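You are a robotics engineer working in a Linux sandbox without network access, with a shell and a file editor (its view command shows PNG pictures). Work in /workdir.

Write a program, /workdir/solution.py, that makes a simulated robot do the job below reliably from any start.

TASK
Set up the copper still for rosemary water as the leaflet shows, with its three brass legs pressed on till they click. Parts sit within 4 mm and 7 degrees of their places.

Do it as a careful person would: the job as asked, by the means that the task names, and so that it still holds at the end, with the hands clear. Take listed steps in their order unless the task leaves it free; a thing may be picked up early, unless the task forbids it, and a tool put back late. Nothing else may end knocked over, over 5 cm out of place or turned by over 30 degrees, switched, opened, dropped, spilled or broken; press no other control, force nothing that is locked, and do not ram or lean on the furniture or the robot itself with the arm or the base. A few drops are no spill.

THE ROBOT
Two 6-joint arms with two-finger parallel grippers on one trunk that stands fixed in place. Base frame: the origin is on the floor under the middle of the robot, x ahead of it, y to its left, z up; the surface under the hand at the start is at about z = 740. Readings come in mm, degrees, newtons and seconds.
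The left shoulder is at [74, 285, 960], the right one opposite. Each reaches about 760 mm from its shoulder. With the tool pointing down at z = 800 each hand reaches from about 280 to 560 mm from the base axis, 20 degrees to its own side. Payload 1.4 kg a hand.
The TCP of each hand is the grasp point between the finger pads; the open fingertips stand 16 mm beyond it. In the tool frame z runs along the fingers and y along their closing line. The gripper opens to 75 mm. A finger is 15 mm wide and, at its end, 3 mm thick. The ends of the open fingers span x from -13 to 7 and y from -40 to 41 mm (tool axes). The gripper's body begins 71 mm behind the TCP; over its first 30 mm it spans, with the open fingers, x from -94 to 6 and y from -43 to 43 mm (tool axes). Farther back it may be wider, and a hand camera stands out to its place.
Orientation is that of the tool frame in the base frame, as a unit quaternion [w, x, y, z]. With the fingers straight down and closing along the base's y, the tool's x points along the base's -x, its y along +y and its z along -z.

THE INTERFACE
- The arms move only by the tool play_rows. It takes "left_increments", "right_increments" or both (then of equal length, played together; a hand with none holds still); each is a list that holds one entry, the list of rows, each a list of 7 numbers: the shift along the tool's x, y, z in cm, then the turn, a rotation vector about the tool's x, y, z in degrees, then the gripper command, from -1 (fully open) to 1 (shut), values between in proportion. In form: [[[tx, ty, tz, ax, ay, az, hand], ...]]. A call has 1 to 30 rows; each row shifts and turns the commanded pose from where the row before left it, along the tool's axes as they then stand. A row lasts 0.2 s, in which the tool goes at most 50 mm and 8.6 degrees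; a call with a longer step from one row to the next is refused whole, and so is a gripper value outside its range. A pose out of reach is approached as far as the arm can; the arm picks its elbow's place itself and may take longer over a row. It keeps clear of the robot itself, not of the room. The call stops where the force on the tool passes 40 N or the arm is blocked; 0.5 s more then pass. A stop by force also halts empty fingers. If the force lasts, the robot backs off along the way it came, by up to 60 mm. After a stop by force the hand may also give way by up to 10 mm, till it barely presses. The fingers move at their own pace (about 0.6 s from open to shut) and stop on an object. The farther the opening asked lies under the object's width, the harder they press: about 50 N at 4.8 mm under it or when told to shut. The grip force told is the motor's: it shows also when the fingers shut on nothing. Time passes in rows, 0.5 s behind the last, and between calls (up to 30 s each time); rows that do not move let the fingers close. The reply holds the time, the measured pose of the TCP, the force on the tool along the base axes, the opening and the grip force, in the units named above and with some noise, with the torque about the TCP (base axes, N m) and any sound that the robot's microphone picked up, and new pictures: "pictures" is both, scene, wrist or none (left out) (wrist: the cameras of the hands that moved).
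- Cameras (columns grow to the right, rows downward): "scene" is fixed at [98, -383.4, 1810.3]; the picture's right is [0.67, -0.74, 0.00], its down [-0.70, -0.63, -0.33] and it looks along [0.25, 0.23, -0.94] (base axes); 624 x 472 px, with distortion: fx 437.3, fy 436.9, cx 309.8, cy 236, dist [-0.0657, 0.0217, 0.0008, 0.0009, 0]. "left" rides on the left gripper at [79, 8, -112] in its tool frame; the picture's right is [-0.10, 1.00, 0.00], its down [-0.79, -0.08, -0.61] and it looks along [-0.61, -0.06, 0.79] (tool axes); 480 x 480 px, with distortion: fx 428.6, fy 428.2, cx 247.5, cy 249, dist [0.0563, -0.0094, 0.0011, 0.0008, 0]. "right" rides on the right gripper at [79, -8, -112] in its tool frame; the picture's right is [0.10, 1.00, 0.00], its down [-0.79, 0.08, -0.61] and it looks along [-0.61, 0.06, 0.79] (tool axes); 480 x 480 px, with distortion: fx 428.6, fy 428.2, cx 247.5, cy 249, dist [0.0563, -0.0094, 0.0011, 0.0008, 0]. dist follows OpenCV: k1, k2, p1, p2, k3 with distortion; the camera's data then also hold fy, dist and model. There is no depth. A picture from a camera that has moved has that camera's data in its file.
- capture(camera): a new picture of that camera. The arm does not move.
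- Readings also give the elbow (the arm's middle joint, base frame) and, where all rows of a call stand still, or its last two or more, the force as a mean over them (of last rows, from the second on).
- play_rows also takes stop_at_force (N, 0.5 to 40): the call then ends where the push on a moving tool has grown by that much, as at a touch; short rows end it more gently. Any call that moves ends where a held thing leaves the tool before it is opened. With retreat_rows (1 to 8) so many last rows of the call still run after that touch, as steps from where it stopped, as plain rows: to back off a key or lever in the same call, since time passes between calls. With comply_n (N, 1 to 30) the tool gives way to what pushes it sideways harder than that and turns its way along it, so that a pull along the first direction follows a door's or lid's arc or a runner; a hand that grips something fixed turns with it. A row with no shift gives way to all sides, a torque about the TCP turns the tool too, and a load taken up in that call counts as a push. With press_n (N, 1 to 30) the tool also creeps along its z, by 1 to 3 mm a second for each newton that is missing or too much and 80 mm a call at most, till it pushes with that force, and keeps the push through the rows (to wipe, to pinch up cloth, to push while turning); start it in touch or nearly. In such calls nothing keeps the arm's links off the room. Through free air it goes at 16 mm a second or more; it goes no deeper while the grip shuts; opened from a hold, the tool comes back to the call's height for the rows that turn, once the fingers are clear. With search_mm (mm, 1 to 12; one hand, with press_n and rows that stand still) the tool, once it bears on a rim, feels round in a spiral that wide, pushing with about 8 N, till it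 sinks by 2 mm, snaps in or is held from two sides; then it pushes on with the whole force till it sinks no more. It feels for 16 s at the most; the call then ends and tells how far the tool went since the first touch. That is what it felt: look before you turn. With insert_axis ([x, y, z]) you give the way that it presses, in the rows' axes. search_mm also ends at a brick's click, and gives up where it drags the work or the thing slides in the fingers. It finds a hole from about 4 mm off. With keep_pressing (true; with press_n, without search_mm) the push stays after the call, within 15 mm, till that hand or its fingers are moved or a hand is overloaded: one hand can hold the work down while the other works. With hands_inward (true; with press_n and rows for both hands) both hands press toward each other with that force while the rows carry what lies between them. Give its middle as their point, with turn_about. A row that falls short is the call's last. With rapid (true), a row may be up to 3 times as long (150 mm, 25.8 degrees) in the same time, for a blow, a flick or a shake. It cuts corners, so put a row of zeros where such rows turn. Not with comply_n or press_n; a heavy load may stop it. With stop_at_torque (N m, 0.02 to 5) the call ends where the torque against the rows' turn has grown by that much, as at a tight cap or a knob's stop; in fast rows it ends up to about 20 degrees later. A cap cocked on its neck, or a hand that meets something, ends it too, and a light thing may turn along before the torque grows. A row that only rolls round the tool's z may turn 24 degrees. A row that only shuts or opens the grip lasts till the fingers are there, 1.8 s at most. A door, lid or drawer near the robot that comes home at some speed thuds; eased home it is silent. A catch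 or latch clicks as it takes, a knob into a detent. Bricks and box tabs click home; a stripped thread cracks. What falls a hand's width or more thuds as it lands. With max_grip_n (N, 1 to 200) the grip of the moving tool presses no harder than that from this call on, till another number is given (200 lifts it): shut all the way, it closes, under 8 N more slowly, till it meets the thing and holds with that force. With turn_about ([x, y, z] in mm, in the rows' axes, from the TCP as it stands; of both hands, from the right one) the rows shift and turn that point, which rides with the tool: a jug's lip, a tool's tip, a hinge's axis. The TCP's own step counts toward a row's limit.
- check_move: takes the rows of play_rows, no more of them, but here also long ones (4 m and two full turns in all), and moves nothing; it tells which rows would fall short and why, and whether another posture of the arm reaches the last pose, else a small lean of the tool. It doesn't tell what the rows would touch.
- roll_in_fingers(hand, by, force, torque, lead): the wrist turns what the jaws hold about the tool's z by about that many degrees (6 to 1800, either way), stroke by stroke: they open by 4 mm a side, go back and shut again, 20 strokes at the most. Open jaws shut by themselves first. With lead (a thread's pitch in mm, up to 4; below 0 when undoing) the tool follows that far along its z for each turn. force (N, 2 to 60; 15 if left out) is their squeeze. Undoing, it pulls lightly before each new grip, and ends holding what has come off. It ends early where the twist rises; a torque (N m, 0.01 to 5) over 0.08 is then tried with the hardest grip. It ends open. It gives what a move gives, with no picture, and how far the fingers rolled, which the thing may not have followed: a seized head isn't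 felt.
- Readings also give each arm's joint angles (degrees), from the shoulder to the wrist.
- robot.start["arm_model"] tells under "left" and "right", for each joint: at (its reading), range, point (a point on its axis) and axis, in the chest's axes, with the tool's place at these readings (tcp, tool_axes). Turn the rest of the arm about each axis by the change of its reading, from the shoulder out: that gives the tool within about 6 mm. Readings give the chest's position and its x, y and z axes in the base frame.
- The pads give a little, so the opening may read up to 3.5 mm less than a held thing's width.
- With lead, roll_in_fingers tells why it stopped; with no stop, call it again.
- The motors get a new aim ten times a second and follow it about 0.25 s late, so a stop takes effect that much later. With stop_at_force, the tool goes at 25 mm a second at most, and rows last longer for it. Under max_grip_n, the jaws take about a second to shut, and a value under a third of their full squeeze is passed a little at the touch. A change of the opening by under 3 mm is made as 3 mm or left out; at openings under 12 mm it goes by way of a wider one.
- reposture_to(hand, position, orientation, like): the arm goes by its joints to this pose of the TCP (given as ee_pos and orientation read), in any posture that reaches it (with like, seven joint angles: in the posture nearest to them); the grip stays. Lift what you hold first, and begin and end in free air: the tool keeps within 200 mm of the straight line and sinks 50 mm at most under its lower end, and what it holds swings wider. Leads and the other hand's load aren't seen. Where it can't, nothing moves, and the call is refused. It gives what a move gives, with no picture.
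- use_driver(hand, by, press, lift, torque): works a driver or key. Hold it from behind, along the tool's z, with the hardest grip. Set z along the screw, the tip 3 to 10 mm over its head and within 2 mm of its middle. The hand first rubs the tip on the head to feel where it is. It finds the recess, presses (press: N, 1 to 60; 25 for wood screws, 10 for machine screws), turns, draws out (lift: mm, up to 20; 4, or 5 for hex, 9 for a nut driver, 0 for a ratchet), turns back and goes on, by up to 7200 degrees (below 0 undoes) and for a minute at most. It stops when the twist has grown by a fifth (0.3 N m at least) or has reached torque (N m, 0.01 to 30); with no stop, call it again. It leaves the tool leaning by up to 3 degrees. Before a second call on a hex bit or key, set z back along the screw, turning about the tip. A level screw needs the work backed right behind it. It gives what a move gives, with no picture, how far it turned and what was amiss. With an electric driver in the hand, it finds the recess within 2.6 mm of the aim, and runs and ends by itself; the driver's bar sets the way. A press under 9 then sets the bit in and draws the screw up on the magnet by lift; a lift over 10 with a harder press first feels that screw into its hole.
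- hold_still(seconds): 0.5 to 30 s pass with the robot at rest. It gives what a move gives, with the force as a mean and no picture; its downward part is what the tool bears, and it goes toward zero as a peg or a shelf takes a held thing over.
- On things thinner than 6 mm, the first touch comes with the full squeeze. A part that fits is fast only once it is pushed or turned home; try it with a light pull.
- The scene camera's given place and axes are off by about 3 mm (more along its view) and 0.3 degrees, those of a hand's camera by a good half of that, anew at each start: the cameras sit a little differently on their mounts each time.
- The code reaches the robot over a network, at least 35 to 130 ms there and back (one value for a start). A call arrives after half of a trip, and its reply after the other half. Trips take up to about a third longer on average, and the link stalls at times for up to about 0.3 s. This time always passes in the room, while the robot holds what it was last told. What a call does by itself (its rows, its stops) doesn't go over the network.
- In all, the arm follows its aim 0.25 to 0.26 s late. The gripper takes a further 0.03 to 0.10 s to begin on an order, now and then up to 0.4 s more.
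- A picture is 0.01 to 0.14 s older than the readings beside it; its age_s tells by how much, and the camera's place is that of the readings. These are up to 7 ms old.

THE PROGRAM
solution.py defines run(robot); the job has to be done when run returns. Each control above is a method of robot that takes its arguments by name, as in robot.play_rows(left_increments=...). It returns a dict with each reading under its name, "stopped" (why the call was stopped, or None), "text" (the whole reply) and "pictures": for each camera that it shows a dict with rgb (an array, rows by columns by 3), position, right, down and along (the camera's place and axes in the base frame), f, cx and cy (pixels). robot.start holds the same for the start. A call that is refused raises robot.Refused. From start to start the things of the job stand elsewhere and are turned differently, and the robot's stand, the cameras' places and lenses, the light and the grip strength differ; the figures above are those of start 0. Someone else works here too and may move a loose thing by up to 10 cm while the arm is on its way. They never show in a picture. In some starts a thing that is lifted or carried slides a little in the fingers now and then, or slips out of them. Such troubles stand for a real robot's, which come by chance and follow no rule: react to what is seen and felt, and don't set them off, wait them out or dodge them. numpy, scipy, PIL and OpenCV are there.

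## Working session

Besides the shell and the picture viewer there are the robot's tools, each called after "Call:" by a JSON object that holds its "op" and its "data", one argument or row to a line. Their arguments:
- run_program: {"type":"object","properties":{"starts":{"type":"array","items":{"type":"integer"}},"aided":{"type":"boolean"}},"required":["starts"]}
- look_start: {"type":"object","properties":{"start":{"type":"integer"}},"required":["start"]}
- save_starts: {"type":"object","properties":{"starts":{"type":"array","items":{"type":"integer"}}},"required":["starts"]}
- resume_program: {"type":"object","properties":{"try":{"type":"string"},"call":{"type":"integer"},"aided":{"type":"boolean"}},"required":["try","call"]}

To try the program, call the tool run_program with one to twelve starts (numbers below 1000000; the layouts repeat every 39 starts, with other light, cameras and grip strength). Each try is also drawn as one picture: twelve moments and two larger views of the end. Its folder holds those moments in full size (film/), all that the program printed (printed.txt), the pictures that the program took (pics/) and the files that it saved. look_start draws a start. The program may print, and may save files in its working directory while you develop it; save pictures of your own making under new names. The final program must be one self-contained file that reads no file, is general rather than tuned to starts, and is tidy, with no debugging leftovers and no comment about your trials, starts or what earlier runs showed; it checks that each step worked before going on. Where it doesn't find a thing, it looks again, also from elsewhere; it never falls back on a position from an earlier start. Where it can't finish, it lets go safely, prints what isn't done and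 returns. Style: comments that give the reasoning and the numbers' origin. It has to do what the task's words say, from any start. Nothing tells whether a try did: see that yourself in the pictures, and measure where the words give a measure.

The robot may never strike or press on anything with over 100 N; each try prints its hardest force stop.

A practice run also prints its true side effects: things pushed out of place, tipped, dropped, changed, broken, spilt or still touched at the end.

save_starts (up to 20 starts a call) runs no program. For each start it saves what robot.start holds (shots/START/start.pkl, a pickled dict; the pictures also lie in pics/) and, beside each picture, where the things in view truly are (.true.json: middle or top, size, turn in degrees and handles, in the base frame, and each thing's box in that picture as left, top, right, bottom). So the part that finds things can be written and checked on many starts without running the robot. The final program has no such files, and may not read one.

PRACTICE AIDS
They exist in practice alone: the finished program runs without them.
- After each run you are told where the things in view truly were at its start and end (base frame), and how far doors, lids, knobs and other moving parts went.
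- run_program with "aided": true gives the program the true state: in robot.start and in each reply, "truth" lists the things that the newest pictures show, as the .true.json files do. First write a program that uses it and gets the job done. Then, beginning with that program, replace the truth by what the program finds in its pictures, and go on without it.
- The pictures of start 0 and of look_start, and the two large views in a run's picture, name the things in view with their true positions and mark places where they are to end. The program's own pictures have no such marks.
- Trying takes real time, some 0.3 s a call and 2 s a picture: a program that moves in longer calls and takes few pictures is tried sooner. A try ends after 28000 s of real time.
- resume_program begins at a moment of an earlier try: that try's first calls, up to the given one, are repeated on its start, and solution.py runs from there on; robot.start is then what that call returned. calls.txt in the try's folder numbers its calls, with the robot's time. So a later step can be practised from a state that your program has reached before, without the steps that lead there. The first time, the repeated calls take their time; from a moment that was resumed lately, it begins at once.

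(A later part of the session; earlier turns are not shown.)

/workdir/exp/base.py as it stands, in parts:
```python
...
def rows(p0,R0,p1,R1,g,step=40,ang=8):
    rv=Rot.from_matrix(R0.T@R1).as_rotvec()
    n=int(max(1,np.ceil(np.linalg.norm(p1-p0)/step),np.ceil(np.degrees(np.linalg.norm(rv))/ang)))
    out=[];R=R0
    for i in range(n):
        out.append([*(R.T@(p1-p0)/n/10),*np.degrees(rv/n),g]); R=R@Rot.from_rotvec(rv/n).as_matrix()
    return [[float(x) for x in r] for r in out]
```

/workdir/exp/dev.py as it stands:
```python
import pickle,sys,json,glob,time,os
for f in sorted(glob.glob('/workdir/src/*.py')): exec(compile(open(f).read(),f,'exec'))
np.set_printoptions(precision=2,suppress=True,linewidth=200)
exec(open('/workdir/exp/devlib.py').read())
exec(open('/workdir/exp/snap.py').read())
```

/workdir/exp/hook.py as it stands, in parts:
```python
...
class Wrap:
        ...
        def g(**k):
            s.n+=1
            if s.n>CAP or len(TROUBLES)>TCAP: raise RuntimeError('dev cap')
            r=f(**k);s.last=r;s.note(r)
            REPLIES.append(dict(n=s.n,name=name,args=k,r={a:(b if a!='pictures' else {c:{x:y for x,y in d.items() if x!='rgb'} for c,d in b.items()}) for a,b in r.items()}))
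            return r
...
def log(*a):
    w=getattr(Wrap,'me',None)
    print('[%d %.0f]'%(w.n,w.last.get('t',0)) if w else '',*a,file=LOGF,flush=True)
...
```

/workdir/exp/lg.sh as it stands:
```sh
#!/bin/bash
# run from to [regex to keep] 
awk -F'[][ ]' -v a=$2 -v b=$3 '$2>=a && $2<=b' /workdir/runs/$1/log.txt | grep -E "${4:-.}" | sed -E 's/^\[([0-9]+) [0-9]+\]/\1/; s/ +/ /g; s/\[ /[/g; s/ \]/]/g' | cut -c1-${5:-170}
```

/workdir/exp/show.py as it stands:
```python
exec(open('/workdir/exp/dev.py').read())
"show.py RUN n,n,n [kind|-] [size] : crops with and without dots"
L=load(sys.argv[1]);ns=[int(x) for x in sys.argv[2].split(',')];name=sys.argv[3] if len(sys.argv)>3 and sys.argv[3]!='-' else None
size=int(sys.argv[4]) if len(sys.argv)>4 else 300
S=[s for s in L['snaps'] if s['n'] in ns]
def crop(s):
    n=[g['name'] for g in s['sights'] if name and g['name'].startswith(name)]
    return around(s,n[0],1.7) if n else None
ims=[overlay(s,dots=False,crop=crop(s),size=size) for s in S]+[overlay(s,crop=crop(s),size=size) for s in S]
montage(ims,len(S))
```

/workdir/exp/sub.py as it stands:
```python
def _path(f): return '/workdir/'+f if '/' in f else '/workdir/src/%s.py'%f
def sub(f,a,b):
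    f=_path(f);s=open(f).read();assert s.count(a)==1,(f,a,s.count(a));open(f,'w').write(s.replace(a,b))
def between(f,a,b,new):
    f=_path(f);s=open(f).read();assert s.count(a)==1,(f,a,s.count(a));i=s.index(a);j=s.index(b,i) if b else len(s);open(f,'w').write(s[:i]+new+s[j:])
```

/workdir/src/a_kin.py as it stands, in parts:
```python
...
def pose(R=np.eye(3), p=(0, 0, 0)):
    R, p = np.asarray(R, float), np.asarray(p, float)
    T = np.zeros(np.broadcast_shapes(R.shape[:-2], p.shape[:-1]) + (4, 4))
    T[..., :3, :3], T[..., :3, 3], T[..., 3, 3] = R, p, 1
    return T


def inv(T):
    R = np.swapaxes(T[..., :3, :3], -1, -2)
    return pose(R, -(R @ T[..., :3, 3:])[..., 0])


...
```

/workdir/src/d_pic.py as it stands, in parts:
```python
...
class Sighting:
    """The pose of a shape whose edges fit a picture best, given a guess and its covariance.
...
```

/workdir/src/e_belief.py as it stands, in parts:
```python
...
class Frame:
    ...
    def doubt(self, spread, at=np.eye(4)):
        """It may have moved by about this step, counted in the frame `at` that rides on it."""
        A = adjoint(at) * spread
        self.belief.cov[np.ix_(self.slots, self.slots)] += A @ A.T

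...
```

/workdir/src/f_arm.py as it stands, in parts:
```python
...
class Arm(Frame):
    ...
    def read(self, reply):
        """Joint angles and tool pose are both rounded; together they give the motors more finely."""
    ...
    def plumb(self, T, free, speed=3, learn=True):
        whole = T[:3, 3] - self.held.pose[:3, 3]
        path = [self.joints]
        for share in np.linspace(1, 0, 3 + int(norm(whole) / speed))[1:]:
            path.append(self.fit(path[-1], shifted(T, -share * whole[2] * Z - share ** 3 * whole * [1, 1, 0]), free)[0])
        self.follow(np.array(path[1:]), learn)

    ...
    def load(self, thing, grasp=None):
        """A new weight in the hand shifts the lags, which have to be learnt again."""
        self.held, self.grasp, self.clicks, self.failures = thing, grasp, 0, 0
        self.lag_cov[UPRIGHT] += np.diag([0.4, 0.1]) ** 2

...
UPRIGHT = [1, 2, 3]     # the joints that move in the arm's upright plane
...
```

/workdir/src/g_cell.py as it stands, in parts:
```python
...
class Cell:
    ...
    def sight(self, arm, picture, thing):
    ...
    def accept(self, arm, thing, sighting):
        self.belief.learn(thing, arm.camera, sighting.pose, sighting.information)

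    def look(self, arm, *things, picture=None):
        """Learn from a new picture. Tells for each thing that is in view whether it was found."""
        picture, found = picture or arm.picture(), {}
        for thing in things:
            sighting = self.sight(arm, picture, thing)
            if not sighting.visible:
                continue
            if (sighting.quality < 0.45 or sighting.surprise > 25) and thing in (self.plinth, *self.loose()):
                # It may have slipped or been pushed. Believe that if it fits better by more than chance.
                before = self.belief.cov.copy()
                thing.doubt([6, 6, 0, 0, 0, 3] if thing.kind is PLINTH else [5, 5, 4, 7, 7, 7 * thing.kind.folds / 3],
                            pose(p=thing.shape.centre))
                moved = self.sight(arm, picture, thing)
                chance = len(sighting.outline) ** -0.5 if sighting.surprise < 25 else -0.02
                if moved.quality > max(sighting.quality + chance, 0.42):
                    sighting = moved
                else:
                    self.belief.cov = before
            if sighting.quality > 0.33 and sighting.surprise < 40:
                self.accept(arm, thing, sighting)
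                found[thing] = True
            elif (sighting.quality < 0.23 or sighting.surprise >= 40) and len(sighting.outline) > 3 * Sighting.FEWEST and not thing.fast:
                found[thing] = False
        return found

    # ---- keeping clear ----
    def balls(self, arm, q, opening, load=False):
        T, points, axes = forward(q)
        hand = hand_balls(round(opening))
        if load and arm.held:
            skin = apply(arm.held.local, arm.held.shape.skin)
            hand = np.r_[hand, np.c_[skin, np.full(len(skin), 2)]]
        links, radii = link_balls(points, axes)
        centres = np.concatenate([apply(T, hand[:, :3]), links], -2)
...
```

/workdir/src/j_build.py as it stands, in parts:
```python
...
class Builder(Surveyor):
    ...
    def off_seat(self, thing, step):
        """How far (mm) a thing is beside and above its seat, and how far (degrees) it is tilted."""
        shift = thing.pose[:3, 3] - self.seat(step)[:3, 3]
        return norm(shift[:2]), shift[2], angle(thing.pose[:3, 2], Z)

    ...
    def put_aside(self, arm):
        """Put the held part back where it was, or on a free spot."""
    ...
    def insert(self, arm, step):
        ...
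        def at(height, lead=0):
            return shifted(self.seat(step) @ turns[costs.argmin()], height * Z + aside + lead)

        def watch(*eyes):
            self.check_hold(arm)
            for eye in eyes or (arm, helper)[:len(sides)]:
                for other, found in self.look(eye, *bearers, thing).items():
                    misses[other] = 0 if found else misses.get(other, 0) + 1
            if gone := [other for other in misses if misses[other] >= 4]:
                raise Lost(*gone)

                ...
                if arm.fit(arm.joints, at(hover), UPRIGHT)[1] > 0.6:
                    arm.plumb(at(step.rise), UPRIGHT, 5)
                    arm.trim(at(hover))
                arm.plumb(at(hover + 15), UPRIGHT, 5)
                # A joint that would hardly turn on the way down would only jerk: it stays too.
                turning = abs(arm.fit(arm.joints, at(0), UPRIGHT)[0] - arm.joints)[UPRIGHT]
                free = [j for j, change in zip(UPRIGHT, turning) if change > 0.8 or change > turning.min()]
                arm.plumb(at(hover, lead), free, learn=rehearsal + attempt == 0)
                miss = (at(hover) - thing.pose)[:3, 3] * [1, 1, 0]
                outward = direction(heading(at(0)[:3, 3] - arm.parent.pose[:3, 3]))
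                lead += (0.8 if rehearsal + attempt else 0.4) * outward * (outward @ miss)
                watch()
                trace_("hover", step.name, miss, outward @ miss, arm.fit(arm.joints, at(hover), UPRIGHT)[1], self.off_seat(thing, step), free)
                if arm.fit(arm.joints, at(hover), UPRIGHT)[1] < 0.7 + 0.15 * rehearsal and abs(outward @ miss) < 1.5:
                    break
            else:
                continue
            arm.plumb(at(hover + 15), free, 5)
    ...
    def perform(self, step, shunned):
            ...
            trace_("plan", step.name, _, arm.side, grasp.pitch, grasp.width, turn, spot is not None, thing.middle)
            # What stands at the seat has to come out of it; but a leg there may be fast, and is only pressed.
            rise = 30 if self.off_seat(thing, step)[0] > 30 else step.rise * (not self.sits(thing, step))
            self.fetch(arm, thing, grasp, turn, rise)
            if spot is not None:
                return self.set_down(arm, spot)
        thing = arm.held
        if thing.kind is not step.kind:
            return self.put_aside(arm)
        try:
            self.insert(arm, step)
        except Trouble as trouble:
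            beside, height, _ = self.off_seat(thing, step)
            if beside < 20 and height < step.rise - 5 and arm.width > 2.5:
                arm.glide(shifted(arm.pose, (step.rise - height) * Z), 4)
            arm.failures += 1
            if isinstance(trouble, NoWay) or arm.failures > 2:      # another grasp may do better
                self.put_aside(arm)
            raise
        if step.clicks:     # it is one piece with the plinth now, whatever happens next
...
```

```bash
cd /workdir; grep -a -E "plan|TROUB|INJECT|released" runs/028_start55/log.txt | cut -c1-120 | sed -n '8,45p'; echo; exp/lg.sh 028_start55 1150 1400 'hover|down|seen|TROUB' 140 | head -50
```

```text
[374 812] released drip cone [ 1.54 -0.44  0.22]
[374 812] plan column 4.66 left 30 50 0 False [554.25 294.58 777.77]
[418 886] released column [0.78 0.3  0.36]
[418 886] plan herb basket 4.71 right 30 12 4 False [348.32 145.81 779.12]
[435 919] INJECT herb basket [423.23 154.29 887.41]
[438 924] TROUBLE injected
[760 1713] plan herb basket 5.31 left 50 12 16 False [459.74 172.62 778.83]
[809 1794] released herb basket [ 2.1  -0.01  1.83]
[809 1794] plan upper seal 5.12 left 30 8 0 False [440.22 170.46 752.57]
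[857 1877] released upper seal [ 0.63 -0.25  0.37]
[857 1877] plan dome 4.84 right 40 16 4 False [305.52 241.68 778.55]
[897 1948] released dome [ 1.66 -0.16  0.82]
[897 1948] plan leg 1 4.43 right 20 14 0 False [ 437.12 -276.67  797.58]
[947 2032] released leg 1 [ 0.23 -0.28  0.63]
[947 2032] plan leg 2 4.47 right 20 14 23 False [ 437.25 -368.87  797.63]
[1006 2144] released leg 2 [1.24 0.17 0.42]
[1006 2144] plan leg 3 4.51 right 10 14 23 False [ 437.01 -322.74  798.01]
[1052 2223] released leg 3 [ 0.18 -0.13  0.51]
[1052 2223] plan cradle 4.81 right 20 69 23 False [ 552.29 -342.14  755.54]
[1099 2301] released cradle [0.34 0.23 0.28]
[1099 2301] plan cooler 4.64 right 30 60 23 False [ 607.49 -463.18  777.19]
[1154 2388] released cooler [0.25 0.55 0.4 ]
[1154 2388] plan coil 4.68 right 30 16 23 False [ 327.83 -363.18  794.41]
[1384 2801] TROUBLE the coil does not go in
[1522 3019] released coil [ 1.4  -0.07  0.73]
[1522 3019] plan pipe 4.86 right 40 14 20 False [355.99 -86.56 784.66]
[1540 3058] INJECT pipe [413.21 -56.12 907.88]
[1543 3062] TROUBLE injected
[1575 3131] plan pipe 5.03 left 50 14 15 False [413.06 -50.99 781.63]
[1620 3213] released pipe [ 0.34 -0.11  0.27]
[1620 3213] plan thermometer 4.87 right 40 30 23 False [ 414.81 -415.8   761.28]
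[1636 3245] INJECT thermometer [ 460.54 -394.2   828.88]
[1639 3251] TROUBLE injected
[1658 3297] plan thermometer 6.17 right 60 30 13 False [ 408.9  -389.41  753.24]
[1662 3307] TROUBLE the thermometer lies otherwise than it seemed
[1662 3307] plan thermometer 5.89 right 40 30 10 False [ 398.44 -392.63  755.04]
[1829 3560] released thermometer [ 2.65 -3.18  2.55]
[1829 3560] TROUBLE the thermometer is not where it was

1151 seen [1.27 0.41 0.07] [1.34 0.07 0.54]
1192 hover coil [-15.78 -5.9 -0.] -16.84 3.12 [9.45 47.95 1.78] [1, 2, 3]
1199 hover coil [-16.13 -6.04 -0.] -17.22 0.12 [13.09 45.82 3.26] [1, 2, 3]
1203 hover coil [-6.79 -2.79 -0.] -7.33 0.29 [1.91 45.16 2.32] [1, 2, 3]
1207 hover coil [-1.54 0.62 -0.] -1.25 2.09 [5.31 45.57 1.76] [1, 2, 3]
1214 hover coil [12.58 5.74 -0.] 13.77 0.21 [17.33 29.2 0.64] [1, 2, 3]
1218 hover coil [8.68 6.03 -0.] 10.2 1.05 [11.65 22.04 0.31] [1, 2, 3]
1229 hover coil [-13.94 -8.7 -0.] -16.04 4.95 [12.19 45.96 3.33] [1, 2, 3]
1238 hover coil [12.33 4.3 -0.] 13.06 0.29 [15.3 21.43 0.36] [1, 2, 3]
1243 hover coil [-10.94 -7.28 -0.] -12.74 4.9 [15.18 47.18 6.93] [1, 2, 3]
1250 hover coil [8.04 2.58 -0.] 8.45 8.51 [15.8 21.06 5.58] [1, 2, 3]
1259 hover coil [12.07 4.65 -0.] 12.93 5.21 [14.7 23.67 5.06] [1, 2, 3]
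1267 hover coil [-18.35 -9.46 -0.] -20.45 1.38 [21.72 46.31 5.89] [1, 2, 3]
1286 hover coil [-4.45 -2.06 -0.] -4.88 2.56 [6.97 46.54 3.44] [1, 2, 3]
1294 hover coil [0.08 1.85 -0.] 0.69 1.21 [10.95 49.36 1.94] [1, 2, 3]
1305 hover coil [1.64 1.29 -0.] 1.98 1.37 [4.96 49.78 4.15] [1, 2, 3]
1312 hover coil [0.88 1.42 -0.] 1.3 2.41 [12.27 47.64 4.72] [1, 2, 3]
1323 hover coil [1.64 0.89 -0.] 1.84 3.95 [4.28 49.65 15.92] [1, 2, 3]
1331 hover coil [12.53 5.5 -0.] 13.64 3.11 [17.26 25.99 6.01] [1, 2, 3]
1346 hover coil [-6.65 -4.15 -0.] -7.65 2.99 [7.12 48.99 4.98] [1, 2, 3]
1357 hover coil [11.3 4.88 -0.] 12.28 0.71 [13.22 26.41 0.93] [1, 2, 3]
1361 hover coil [4.19 3.04 0.] 4.97 0.3 [5.29 16.09 0.93] [1, 2, 3]
1365 hover coil [2.81 1.9 0.] 3.29 1.99 [3.43 19.19 1.4] [1, 2, 3]
1372 hover coil [-16.59 -7.63 -0.] -18.18 4.98 [14.37 49.09 2.68] [1, 2, 3]
1383 hover coil [-3.62 -1.18 -0.] -3.81 7.48 [8.41 49.85 3.61] [1, 2, 3]
1384 TROUBLE the coil does not go in
```

```bash
cd /workdir; exp/lg.sh 028_start55 1154 1200 '.' 130 | head -50; cat exp/st.py | head -20
```

```text
1154 see r plinth q 0.66 e 0.80 n 15 chi 0 [-0.2 -0.3 -0.1 -0. 0. 0.]
1154 see r cradle q 0.45 e 0.64 n 164 chi 0 [0.1 -0. 0. 0. -0. 0.]
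1154 see r cooler q 0.79 e 0.80 n 347 chi 2 [-1.1 0.5 0.4 0.7 0.4 0.]
1154 released cooler [0.25 0.55 0.4]
1154 plan coil 4.68 right 30 16 23 False [327.83 -363.18 794.41]
1160 see r plinth q 0.42 e 0.49 n 19 chi 2 [-0.5 0.4 0.7 0.1 0.1 0.]
1160 see r plinth q 0.67 e 0.67 n 19 chi 4 [-11.1 2.6 0.1 0. 0. -0.2]
1160 see r thermometer q 0.73 e 0.78 n 85 chi 1 [0.6 0. 0.4 -0.2 -0.1 0.]
1160 see r coil q 0.77 e 0.78 n 235 chi 1 [-0.1 0.1 -0.8 0.2 0.7 0.]
1164 see r coil q 0.74 e 0.76 n 268 chi 1 [-0.2 0.3 0.3 0.1 0.2 0.]
1167 see r coil q 0.72 e 0.75 n 280 chi 1 [0.2 0.2 0.3 0. -0. 0.]
1167 reach [0.39 0.23 1.01]
1170 see r coil q 0.68 e 0.71 n 225 chi 0 [0.1 -0.1 0.1 -0.1 -0. 0.]
1175 see r cooler q 0.19 e 0.23 n 83 chi 7 [1.8 -3.1 0.2 -0. -0. -1.]
1175 see r coil q 0.70 e 0.72 n 219 chi 0 [-0.3 0.1 0. 0. 0.2 0.]
1179 see l cooler q 0.69 e 0.75 n 283 chi 18 [-4.3 -1.1 1.7 -0.1 -0.2 -0.4]
1179 see l coil q 0.69 e 0.73 n 205 chi 2 [-0.3 -1. -1.1 -0.9 -0.1 -0.]
1183 see l cooler q 0.78 e 0.80 n 263 chi 3 [-0.3 -0.5 -0.4 0.1 -0. -0.3]
1183 see l coil q 0.73 e 0.77 n 202 chi 1 [0.1 0.3 0.1 -0.2 0.1 0.]
1191 see r cooler q 0.23 e 0.27 n 164 chi 3 [0.7 -1. 0.4 -0.1 -0.1 -0.3]
1191 see r coil q 0.54 e 0.56 n 215 chi 2 [1.1 -0.1 0.6 0.2 -0.2 0.]
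1192 see l cooler q 0.40 e 0.41 n 187 chi 0 [-0. -0.1 0. -0. 0. -0.]
1192 see l coil q 0.44 e 0.48 n 126 chi 1 [-0.7 0. -0.2 0. 0.1 -0.]
1192 see l coil q 0.64 e 0.67 n 151 chi 2 [-8.1 4.1 2.1 2.4 5.7 0.]
1192 hover coil [-15.78 -5.9 -0.] -16.84 3.12 [9.45 47.95 1.78] [1, 2, 3]
1198 see r cooler q 0.25 e 0.28 n 149 chi 4 [-0.1 -1.6 0.2 -0.1 -0. -0.5]
1198 see r coil q 0.54 e 0.55 n 235 chi 9 [-2.9 -0.2 -2. 0.5 2.2 0.]
1199 see l cooler q 0.64 e 0.65 n 190 chi 15 [0.2 -0.6 -0.1 -0. 0.1 -0.2]
1199 see l coil q 0.45 e 0.48 n 114 chi 3 [-1. 0.1 -0.4 0. 0.1 -0.]
1199 hover coil [-16.13 -6.04 -0.] -17.22 0.12 [13.09 45.82 3.26] [1, 2, 3]
import pickle,sys,json,glob,time,os
def state(run,n):
    global C
    class R: Refused=Exception
    Wrap.me=R();Wrap.me.n=n;Wrap.me.last={}
    C=CELL[0]=Un(open('/workdir/runs/%s/state_%d.pkl'%(run,n),'rb')).load();return C
for f in sorted(glob.glob('/workdir/src/*.py')): exec(compile(open(f).read(),f,'exec'))
exec(open('/workdir/exp/hook.py').read().replace("open('log.txt','w')","open('/dev/null','w')"))
```

```bash
cd /workdir; for r in 024_start39 024_start40 024_start48 024_start49 024_start51 025_start103 025_start105 025_start110 025_start114 025_start116 026_start122 026_start123 026_start148 026_start150 026_start151 026_start154 028_start41 028_start47 028_start52 028_start54 028_start89 027_start86 027_start94 027_start91; do echo $r $(grep -a "hover coil" runs/$r/log.txt 2>/dev/null | sed 's/\[ */[/g' | awk '{for(i=1;i<=NF;i++) if($i ~ /\]$/ && i>4){printf "%s/%s ", $(i+1), $(i+4); break}}' | cut -c1-150); done
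```

```text
024_start39 -0.39/20.89 0.84/21.76 0.0/21.88
024_start40 0.67/22.12 0.47/23.28
024_start48 1.11/20.27
024_start49 0.68/19.83 0.94/22.09
024_start51 -0.56/23.42
025_start103 0.52/21.89
025_start105 0.67/20.99 -0.5/21.84 0.18/19.12
025_start110 0.59/20.06 -0.32/23.21 0.32/20.13
025_start114 0.42/21.88
025_start116 0.28/19.07 0.67/21.09
026_start122 1.25/18. 0.9/21.61 -0.95/20.77
026_start123 0.02/22.03 0.33/20.28
026_start148 1.28/20.82 1.11/20.84 0.46/21.74
026_start150 -1.31/23.35 0.2/22.88 -0.17/22.79
026_start151 -0.2/21.39
026_start154 -0.19/21. 0.8/18.2 -0.88/19.46
028_start41 0.72/20.71 1.03/20.9 -0.73/23.34
028_start47 -0.12/23.61
028_start52 1.94/19.58 -0.31/18.33 0.09/21.04 -0.08/18.93 0.36/20.7 0.13/17.42 -0.63/19.83
028_start54 1.19/21.37
028_start89 -16.98/48.6 -13.02/47.43 11.49/28.04 4.4/23.29 4.59/19. 1.59/17.92 0.65/18.54
027_start86 2.23/19.14 -0.66/20.1 -0.54/21.52 0.52/19.99 1.02/19.44 -0.66/19.73
027_start94 -13.63/47.64 -14.35/47.48 -10.28/48.09 8.14/28.06 6.97/25.01 1.8/20.19 2.43/24.27 4.4/23.8 5.76/17.59 2.45/20.78 0.55/20.3
027_start91
```

```bash
cd /workdir; cat > exp/calls.py <<'EOF'
import pickle,sys,numpy as np
np.set_printoptions(precision=1,suppress=True,linewidth=200)
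L=pickle.load(open('/workdir/runs/%s/log.pkl'%sys.argv[1],'rb'));h=sys.argv[4]
for c in L['replies']:
    if int(sys.argv[2])<=c['n']<=int(sys.argv[3]):
        a,r=c['args'],c['r'];rows=a.get(h+'_increments')
        if rows is None and a.get('hand')!=h and not r.get('truth'): continue
        T=[(t['name'][-6:],t['centre'],t['tilt']) for t in r.get('truth') or [] if any(k in t['name'] for k in sys.argv[5:])] if r.get('pictures') else ''
        print(c['n'],c['name'][:4],len(rows[0]) if rows else '-',np.array(r[h+'_ee_pos']),np.delete(r[h+'_joint angles'],2),np.array(r[h+'_force']),r['stopped'] or '',T)
EOF
python exp/calls.py 028_start55 1168 1200 right coil 'copper cooler'
```

```text
1168 play 2 [ 324.5 -363.3  840.4] [-12.4  -5.9 146.2  11.2  92.8   3.9] [ 1.2 -0.1  2.8]  
1169 play 9 [ 321.1 -362.8  867.5] [-12.4 -10.  142.   20.5  92.9   3.9] [ 0.5 -0.2 -4.7]  
1170 play 1 [ 321.3 -362.5  867.5] [-12.3 -10.  142.   20.5  92.9   3.9] [-0.3 -0.7 -2.2]  [('cooler', [498.0, -153.0, 895.0], 0), ('r coil', [323.0, -363.0, 821.0], 1)]
1171 play 26 [ 401.7 -312.3 1026.3] [ 0.1 -1.6 97.9 54.5 95.8  4.5] [-0.6  0.1 -1.6]  
1172 play 25 [ 495.2 -144.9 1051.9] [20.1 29.  53.4 68.4 92.4  3.7] [-3.8 -1.3 -3.6]  
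1173 repo - [ 495.1 -144.8 1052. ] [20.1 29.  53.4 68.3 92.4  3.7] [-1.5 -0.4 -1.2]  
1174 play 6 [ 494.7 -145.6 1033.8] [20.1 27.7 59.4 64.2 92.5  3.7] [6.7 1.6 2.5]  
1175 play 1 [ 494.7 -145.4 1033.7] [20.1 27.7 59.4 64.2 92.5  3.7] [4.9 2.2 1.4]  [('cooler', [498.0, -153.0, 895.0], 0), ('r coil', [497.0, -145.0, 987.0], 0)]
1176 play - [ 494.6 -145.4 1033.7] [20.1 27.7 59.4 64.2 92.5  3.7] [4.  0.9 1.4]  
1177 play - [ 494.4 -145.4 1033.7] [20.1 27.7 59.5 64.2 92.5  3.7] [3.1 1.3 0.9]  
1178 repo - [ 494.4 -145.3 1033.7] [20.1 27.7 59.5 64.2 92.5  3.7] [4.1 1.7 0.7]  
1179 play - [ 494.3 -145.3 1033.7] [20.2 27.7 59.5 64.2 92.5  3.7] [4.  2.3 0.6]  [('cooler', [498.0, -153.0, 895.0], 0), ('r coil', [497.0, -145.0, 987.0], 0)]
1180 play - [ 494.3 -145.3 1033.7] [20.2 27.7 59.5 64.2 92.5  3.7] [3.1 1.1 0.4]  
1181 play - [ 494.3 -145.3 1033.7] [20.2 27.6 59.5 64.2 92.5  3.7] [3.4 0.7 0.6]  
1182 repo - [ 494.2 -145.3 1033.7] [20.2 27.6 59.6 64.2 92.5  3.7] [3.9 1.2 1.3]  
1183 play - [ 494.2 -145.3 1033.7] [20.2 27.6 59.6 64.2 92.5  3.7] [3.6 1.2 1.2]  [('cooler', [498.0, -153.0, 895.0], 0), ('r coil', [497.0, -145.0, 987.0], 0)]
1184 play 3 [ 492.7 -146.  1034.9] [20.2 27.1 60.2 63.9 92.6  3.7] [ 0.   1.1 -1.2]  
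1185 play 3 [ 493.5 -147.5 1035. ] [20.1 27.1 60.2 63.9 92.5  2.1] [1.7 1.3 0. ]  
1186 play 4 [ 493.2 -146.2 1032.7] [20.1 27.1 60.7 63.4 92.6  4.4] [-1.8 -0.9 -2.9]  
1187 play 3 [ 493.6 -147.1 1032.7] [20.1 27.  60.8 63.4 92.6  2.2] [ 2.2  0.4 -0.4]  
1188 play 4 [ 492.9 -145.4 1032.9] [20.1 27.  60.8 63.4 92.5  4.7] [ 2.8  0.8 -0.4]  
1189 play 12 [ 495.8 -143.9  993.5] [20.2 23.5 75.8 49.7 92.6  4.7] [5.5 2.  5. ]  
1190 play 11 [ 501.6 -141.9  991.4] [20.2 22.5 78.4 45.6 92.6  4.6] [0.8 0.2 7.4]  
1191 play 1 [ 501.6 -141.8  991.5] [20.2 22.5 78.4 45.6 92.6  4.7] [1.3 0.8 8. ]  [('cooler', [498.0, -152.0, 896.0], 3), ('r coil', [503.0, -140.0, 947.0], 2)]
1192 play - [ 501.6 -141.8  991.5] [20.2 22.5 78.4 45.6 92.6  4.7] [ 1.4 -0.4  9.5]  [('cooler', [498.0, -152.0, 896.0], 3), ('r coil', [503.0, -140.0, 947.0], 2)]
1193 play 11 [ 488.5 -147.4 1032.7] [20.1 19.5 73.6 52.7 92.7  4.6] [-6.6 -3.1 -5.3]  
1194 play 3 [ 488.2 -150.1 1031.7] [20.2 19.4 73.8 52.8 92.7  0.5] [-2.2 -0.9 -1.6]  
1195 play 4 [ 487.3 -148.7 1031.7] [20.2 19.4 73.8 52.8 92.7  2.8] [ 1.3  0.2 -0.3]  
1196 play 12 [ 497.2 -144.6  991.2] [20.3 18.2 85.7 39.1 92.8  2.8] [1.9 0.8 6.5]  
1197 play 12 [ 499.5 -143.7  990.2] [20.3 15.6 91.2 32.6 92.7  2.7] [-1.3 -0.9  8.4]  
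1198 play 1 [ 499.4 -143.6  990.3] [20.3 15.6 91.2 32.6 92.8  2.8] [ 1.  -0.6  7.3]  [('cooler', [498.0, -153.0, 896.0], 1), ('r coil', [502.0, -142.0, 947.0], 1)]
1199 play - [ 499.4 -143.6  990.3] [20.3 15.6 91.2 32.6 92.8  2.8] [1.4 0.6 6.6]  [('cooler', [498.0, -153.0, 896.0], 1), ('r coil', [502.0, -142.0, 947.0], 1)]
1200 play 5 [ 497.8 -143.9  991.4] [20.3 16.  89.9 34.3 92.8  2.8] [2.1 0.4 5.4]  
```

```bash
cd /workdir; python exp/show.py 028_start55 1175,1179,1183,1191 - 480; python - <<'EOF'
import pickle,numpy as np
np.set_printoptions(precision=1,suppress=True,linewidth=200)
L=pickle.load(open('/workdir/runs/028_start55/log.pkl','rb'))
for s in L['snaps']:
    if 1150<s['n']<1200 or 1510<s['n']<1525:
        D={k:T for k,T in s['things']}
        print(s['n'],s['side'],*[(k,(D[k][:3,3]).round(1)) for k in('cradle','cooler','coil')],[(t['name'][-6:],t['centre']) for t in s['truth'] if 'coil' in t['name'] or 'copper cooler' in t['name']])
EOF
```

```text
1151 left ('cradle', array([ 496.7, -152.4,  859.5])) ('cooler', array([ 497.9, -152. ,  864.6])) ('coil', array([ 328.1, -363.5,  747.9])) [('cooler', [497.0, -153.0, 895.0]), ('r coil', [328.0, -364.0, 795.0])]
1154 right ('cradle', array([ 496.7, -152.4,  859.5])) ('cooler', array([ 496.7, -152.2,  865. ])) ('coil', array([ 328.1, -363.5,  747.9])) [('cooler', [498.0, -153.0, 895.0]), ('r coil', [328.0, -364.0, 795.0])]
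1160 right ('cradle', array([ 498.3, -141.8,  859.5])) ('cooler', array([ 498.4, -141.6,  865. ])) ('coil', array([ 328.1, -363.4,  747.2])) [('cooler', [498.0, -153.0, 895.0]), ('r coil', [328.0, -364.0, 795.0])]
1164 right ('cradle', array([ 498.4, -141.8,  859.5])) ('cooler', array([ 498.5, -141.6,  865. ])) ('coil', array([ 327.8, -363.2,  747.5])) [('cooler', [498.0, -153.0, 895.0]), ('r coil', [328.0, -364.0, 795.0])]
1167 right ('cradle', array([ 498.5, -141.8,  859.5])) ('cooler', array([ 498.6, -141.5,  865. ])) ('coil', array([ 327.7, -363.2,  747.6])) [('cooler', [498.0, -153.0, 895.0]), ('r coil', [328.0, -364.0, 795.0])]
1170 right ('cradle', array([ 498.5, -141.8,  859.5])) ('cooler', array([ 498.6, -141.5,  865. ])) ('coil', array([ 322.7, -362.4,  774.4])) [('cooler', [498.0, -153.0, 895.0]), ('r coil', [323.0, -363.0, 821.0])]
1175 right ('cradle', array([ 498.5, -141.8,  859.5])) ('cooler', array([ 498.6, -141.5,  865. ])) ('coil', array([ 497.9, -143.4,  939.4])) [('cooler', [498.0, -153.0, 895.0]), ('r coil', [497.0, -145.0, 987.0])]
1179 left ('cradle', array([ 496.4, -143.3,  859.5])) ('cooler', array([ 496.2, -143.2,  865.5])) ('coil', array([ 498.3, -144.4,  938.5])) [('cooler', [498.0, -153.0, 895.0]), ('r coil', [497.0, -145.0, 987.0])]
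1183 left ('cradle', array([ 496.6, -143.8,  859.5])) ('cooler', array([ 496.4, -143.7,  865.4])) ('coil', array([ 498.3, -144.1,  938.8])) [('cooler', [498.0, -153.0, 895.0]), ('r coil', [497.0, -145.0, 987.0])]
1191 right ('cradle', array([ 496.9, -143.8,  859.5])) ('cooler', array([ 496.6, -143.6,  865.5])) ('coil', array([ 513.1, -137.3,  898.1])) [('cooler', [498.0, -152.0, 896.0]), ('r coil', [503.0, -140.0, 947.0])]
1192 left ('cradle', array([ 496.9, -143.8,  859.5])) ('cooler', array([ 496.7, -143.7,  865.5])) ('coil', array([ 504. , -137.7,  899.4])) [('cooler', [498.0, -152.0, 896.0]), ('r coil', [503.0, -140.0, 947.0])]
1198 right ('cradle', array([ 496.9, -143.7,  859.5])) ('cooler', array([ 496.8, -143.5,  865.3])) ('coil', array([ 510.5, -139.1,  897.5])) [('cooler', [498.0, -153.0, 896.0]), ('r coil', [502.0, -142.0, 947.0])]
1199 left ('cradle', array([ 497.7, -144. ,  859.5])) ('cooler', array([ 497.6, -143.9,  865.3])) ('coil', array([ 509.9, -139.3,  897.1])) [('cooler', [498.0, -153.0, 896.0]), ('r coil', [502.0, -142.0, 947.0])]
1511 left ('cradle', array([ 498.8, -145. ,  859.6])) ('cooler', array([ 499.2, -146.5,  865.3])) ('coil', array([ 498.7, -145.7,  870.5])) [('cooler', [497.0, -152.0, 895.0]), ('r coil', [497.0, -150.0, 916.0])]
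1514 right ('cradle', array([ 498.7, -145. ,  859.6])) ('cooler', array([ 499.2, -146.6,  865.3])) ('coil', array([ 501.6, -144.8,  868. ])) [('cooler', [497.0, -152.0, 895.0]), ('r coil', [498.0, -150.0, 914.0])]
1515 left ('cradle', array([ 498.7, -145. ,  859.6])) ('cooler', array([ 499.2, -146.5,  865.3])) ('coil', array([ 501.4, -144.2,  868. ])) [('cooler', [497.0, -152.0, 895.0]), ('r coil', [498.0, -150.0, 914.0])]
1518 right ('cradle', array([ 498.8, -145. ,  859.6])) ('cooler', array([ 499.2, -146.6,  865.3])) ('coil', array([ 500.9, -146.7,  851.3])) [('cooler', [497.0, -152.0, 895.0]), ('r coil', [498.0, -152.0, 898.0])]
1519 left ('cradle', array([ 498.8, -145. ,  859.6])) ('cooler', array([ 499.3, -146.6,  865.3])) ('coil', array([ 500.7, -146.6,  850.8])) [('cooler', [497.0, -152.0, 895.0]), ('r coil', [498.0, -152.0, 898.0])]
1522 right ('cradle', array([ 498.8, -145. ,  859.6])) ('cooler', array([ 499.3, -146.7,  865.4])) ('coil', array([ 500.8, -146.7,  851.3])) [('cooler', [497.0, -152.0, 895.0]), ('r coil', [498.0, -152.0, 898.0])]
```

View /workdir/v/o.png

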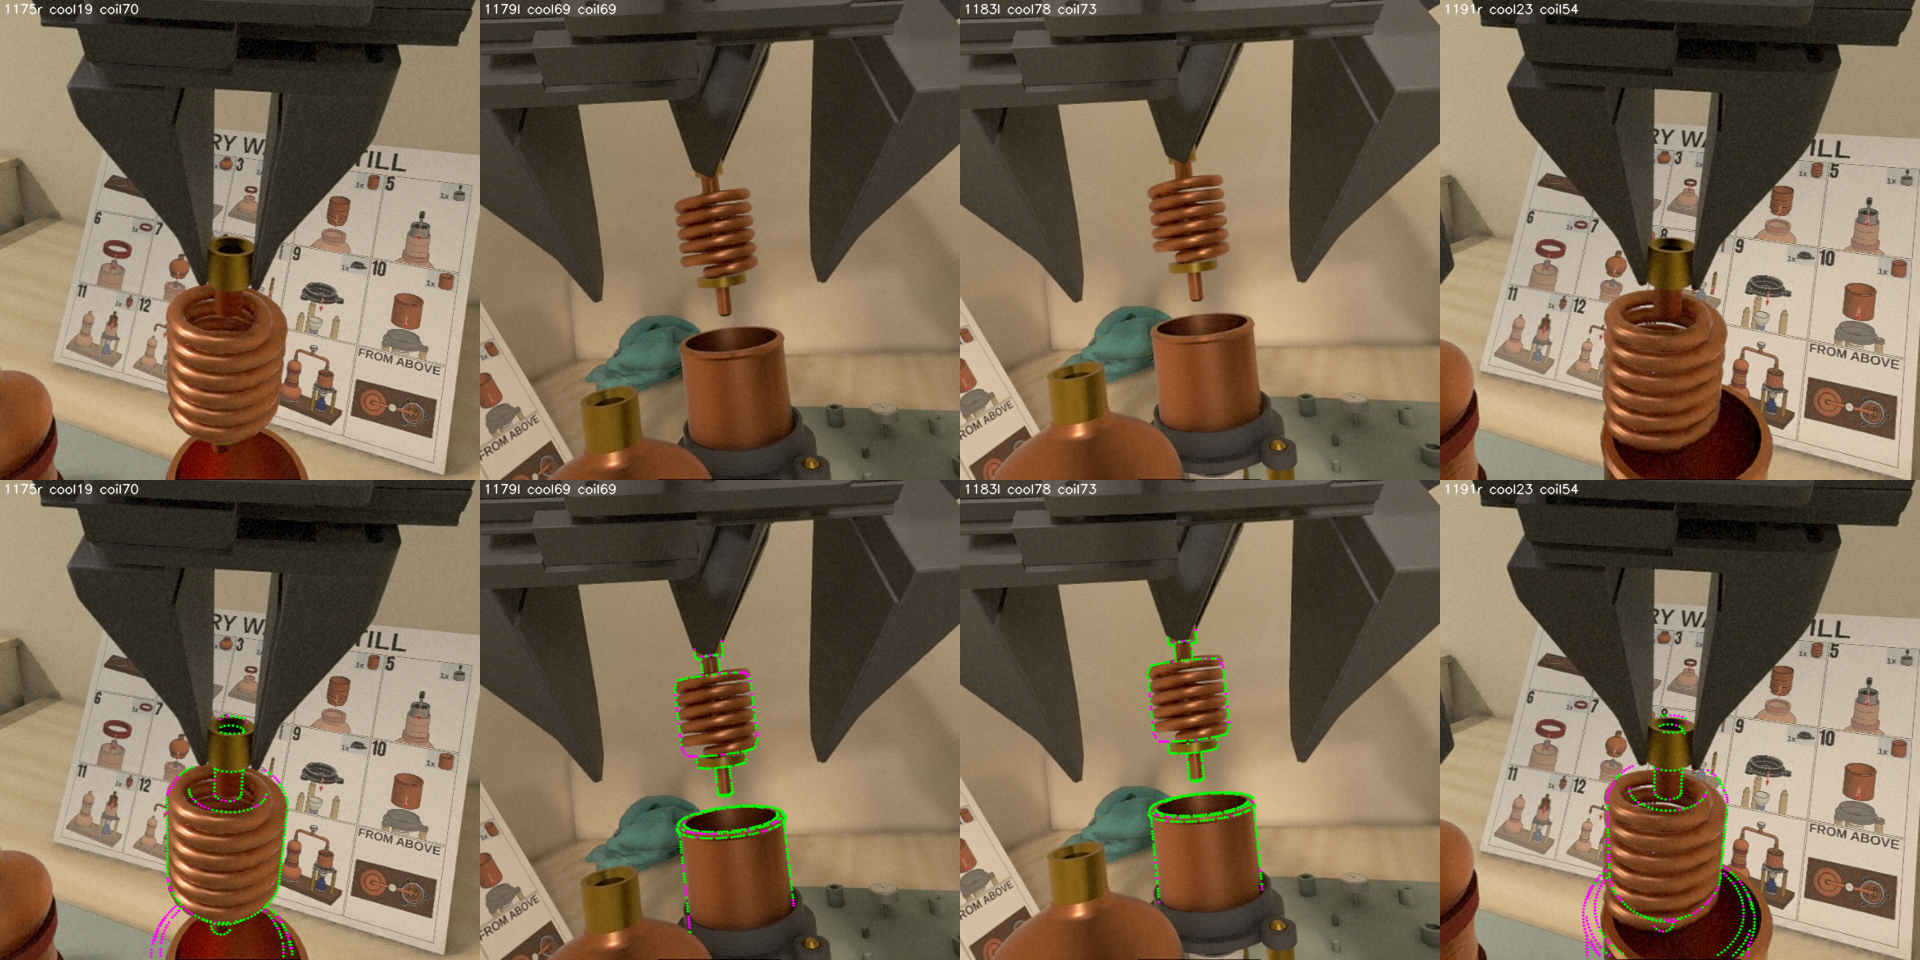

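```bash
cd /workdir; cat > exp/moved.py <<'EOF'
import pickle,sys,glob,numpy as np,os
np.set_printoptions(precision=1,suppress=True,linewidth=200)
for f in sorted(glob.glob('/workdir/runs/02[4-9]*/log.pkl')+glob.glob('/workdir/runs/03*/log.pkl')):
    L=pickle.load(open(f,'rb'));out=[]
    for s in L['snaps']:
        if s['tag']=='survey': continue
        G=[g for g in s['sights'] if g['name']=='plinth']
        if len(G)>1 and G[-1].get('taken') and G[-1]['q']>max(G[0]['q'],0.42):
            d=(np.linalg.inv(G[-1]['guess'])@G[-1]['pose'])[:3,3]
            if G[-1]['q']>G[0]['q']+len(G[0]['uv'])**-0.5: out.append('%d n%d %.2f>%.2f %s;'%(s['n'],len(G[0]['uv']),G[0]['q'],G[-1]['q'],d[:2]))
    print(f.split('/')[-2],*out)
EOF
python exp/moved.py
```

```text
024_start39
024_start40
024_start48 383 n54 0.41>0.60 [-0.3  2.4];
024_start49
024_start51
025_start103
025_start105
025_start110 691 n202 0.43>0.52 [-0.3 -3. ];
025_start114
025_start116 722 n34 0.35>0.67 [ 2.5 -1.4];
026_start122
026_start123
026_start148
026_start150
026_start151 1137 n131 0.32>0.42 [11.9 -8.5];
026_start154
027_start80 458 n30 0.28>0.63 [-0.7  8.6]; 464 n356 0.52>0.62 [ 0.4 -9. ]; 547 n38 0.30>0.50 [0.  6.8]; 640 n29 0.26>0.58 [0.  4.9]; 654 n320 0.31>0.53 [ 0.6 -5.6]; 700 n39 0.41>0.65 [ 0.4 10.6]; 709 n320 0.21>0.58 [ -0.5 -10.5]; 893 n30 0.16>0.59 [0.  5.9];
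027_start82
027_start86 725 n42 0.39>0.59 [-12.8  -0.1]; 745 n266 0.14>0.51 [13.4  0.5]; 1257 n23 0.33>0.55 [-3.   5.2];
027_start89
027_start91
027_start94 940 n19 0.33>0.66 [-9.7  4.1]; 1047 n264 0.31>0.43 [ 6.  -5.3]; 1124 n15 0.33>0.68 [-8.1 11.5]; 1133 n124 0.25>0.47 [ 8.2 -7.1]; 1251 n68 0.34>0.51 [-1.9 -1.6];
028_start41
028_start47 689 n24 0.42>0.72 [-6.7  6.5]; 709 n240 0.25>0.61 [ 3.8 -6.4];
028_start52
028_start54 721 n41 0.39>0.64 [-13.1   0.8]; 737 n150 0.14>0.46 [13.3 -0.7];
028_start55 1160 n19 0.42>0.67 [-11.1   2.6]; 1551 n207 0.18>0.49 [ 7.3 -3.3];
028_start89 878 n22 0.42>0.75 [-11.1   0.1]; 903 n102 0.27>0.46 [ 8.1 -0.9]; 1010 n18 0.30>0.75 [0.  7.3]; 1013 n131 0.30>0.48 [ 0.9 -4.9]; 1022 n36 0.23>0.55 [-6.1  0.5]; 1236 n31 0.36>0.64 [-5.4  0. ]; 1259 n129 0.22>0.54 [ 7.7 -0.6]; 1271 n27 0.28>0.76 [-7.2  7.8]; 1278 n120 0.35>0.53 [ 4.1 -5.6];
```

```bash
cd /workdir; cat > /tmp/e.py <<'EOF'
exec(open('/workdir/exp/sub.py').read())
between('g_cell','''            if (sighting.quality < 0.45 or sighting.surprise > 25) and thing in''','''    # ---- keeping clear''','''            # A few edges fit somewhere by chance: they are only believed where they were expected.
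            edges, placed = len(sighting.outline), thing in self.placed.values()
            if (sighting.quality < 0.45 or sighting.surprise > 25) and not (placed and (edges < 80 or found.get(self.plinth))):
                # It may have slipped or been pushed, a placed one with the plinth. Believe that if it fits clearly better.
                before = self.belief.cov.copy()
                if placed:
                    self.plinth.doubt([6, 6, 0, 0, 0, 3])
                else:
                    thing.doubt([5, 5, 4, 7, 7, 7 * thing.kind.folds / 3], pose(p=thing.shape.centre))
                moved = self.sight(arm, picture, thing)
                chance = (1 + placed) * edges ** -0.5 if sighting.surprise < 25 else -0.02
                if moved.quality > max(sighting.quality + chance, 0.44):
                    sighting = moved
                else:
                    self.belief.cov = before
            few = edges < 3 * Sighting.FEWEST
            if sighting.quality > (0.45 if few else 0.33) and sighting.surprise < (12 if few else 40):
                self.accept(arm, thing, sighting)
                found[thing] = True
            elif (sighting.quality < 0.23 or sighting.surprise >= 40) and not few and not thing.fast:
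                found[thing] = False
        return found

''')
sub('j_build','''                miss = (at(hover) - thing.pose)[:3, 3] * [1, 1, 0]
''','''                if self.off_seat(thing, step)[1] > hover + 8:       # it has caught on a rim
                    arm.plumb(at(step.rise), UPRIGHT, 5, False)
                    watch()
                    continue
                miss = (at(hover) - thing.pose)[:3, 3] * [1, 1, 0]
''')
sub('j_build','''                self.put_aside(arm)
            raise
''','''                self.put_aside(arm)
                trouble.mistaken += [thing] * (not isinstance(trouble, NoWay))
            raise
''')
EOF
python /tmp/e.py; grep -n "failures" -B3 -A4 src/j_build.py | head -30
python - <<'EOF'
import re,glob,collections
c=collections.Counter();tot=collections.Counter()
for f in glob.glob('/workdir/runs/02[5-8]*/log.txt'):
    for m in re.finditer(r'see . ([a-z ]+) q ([\d.]+) e \S+ n (\d+) chi (\d+)',open(f).read()):
        q,n,chi=float(m[2]),int(m[3]),int(m[4])
        if n<42:
            tot[m[1]]+=1
            if q>0.33 and chi<40 and not(q>0.45 and chi<12): c[m[1]]+=1
print({k:(c[k],tot[k]) for k in tot})
EOF
```

```text
295-            beside, height, _ = self.off_seat(thing, step)
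296-            if beside < 20 and height < step.rise - 5 and arm.width > 2.5:
297-                arm.glide(shifted(arm.pose, (step.rise - height) * Z), 4)
298:            arm.failures += 1
299:            if isinstance(trouble, NoWay) or arm.failures > 2:      # another grasp may do better
300-                self.put_aside(arm)
301-                trouble.mistaken += [thing] * (not isinstance(trouble, NoWay))
302-            raise
303-        if step.clicks:     # it is one piece with the plinth now, whatever happens next
{'plinth': (90, 567), 'bottle': (0, 2), 'leg': (6, 78), 'herb basket': (0, 46), 'seal': (1, 14), 'coil': (0, 24), 'thermometer': (9, 35), 'cooler': (0, 3), 'column': (0, 2), 'dome': (0, 2), 'cradle': (0, 1)}
```

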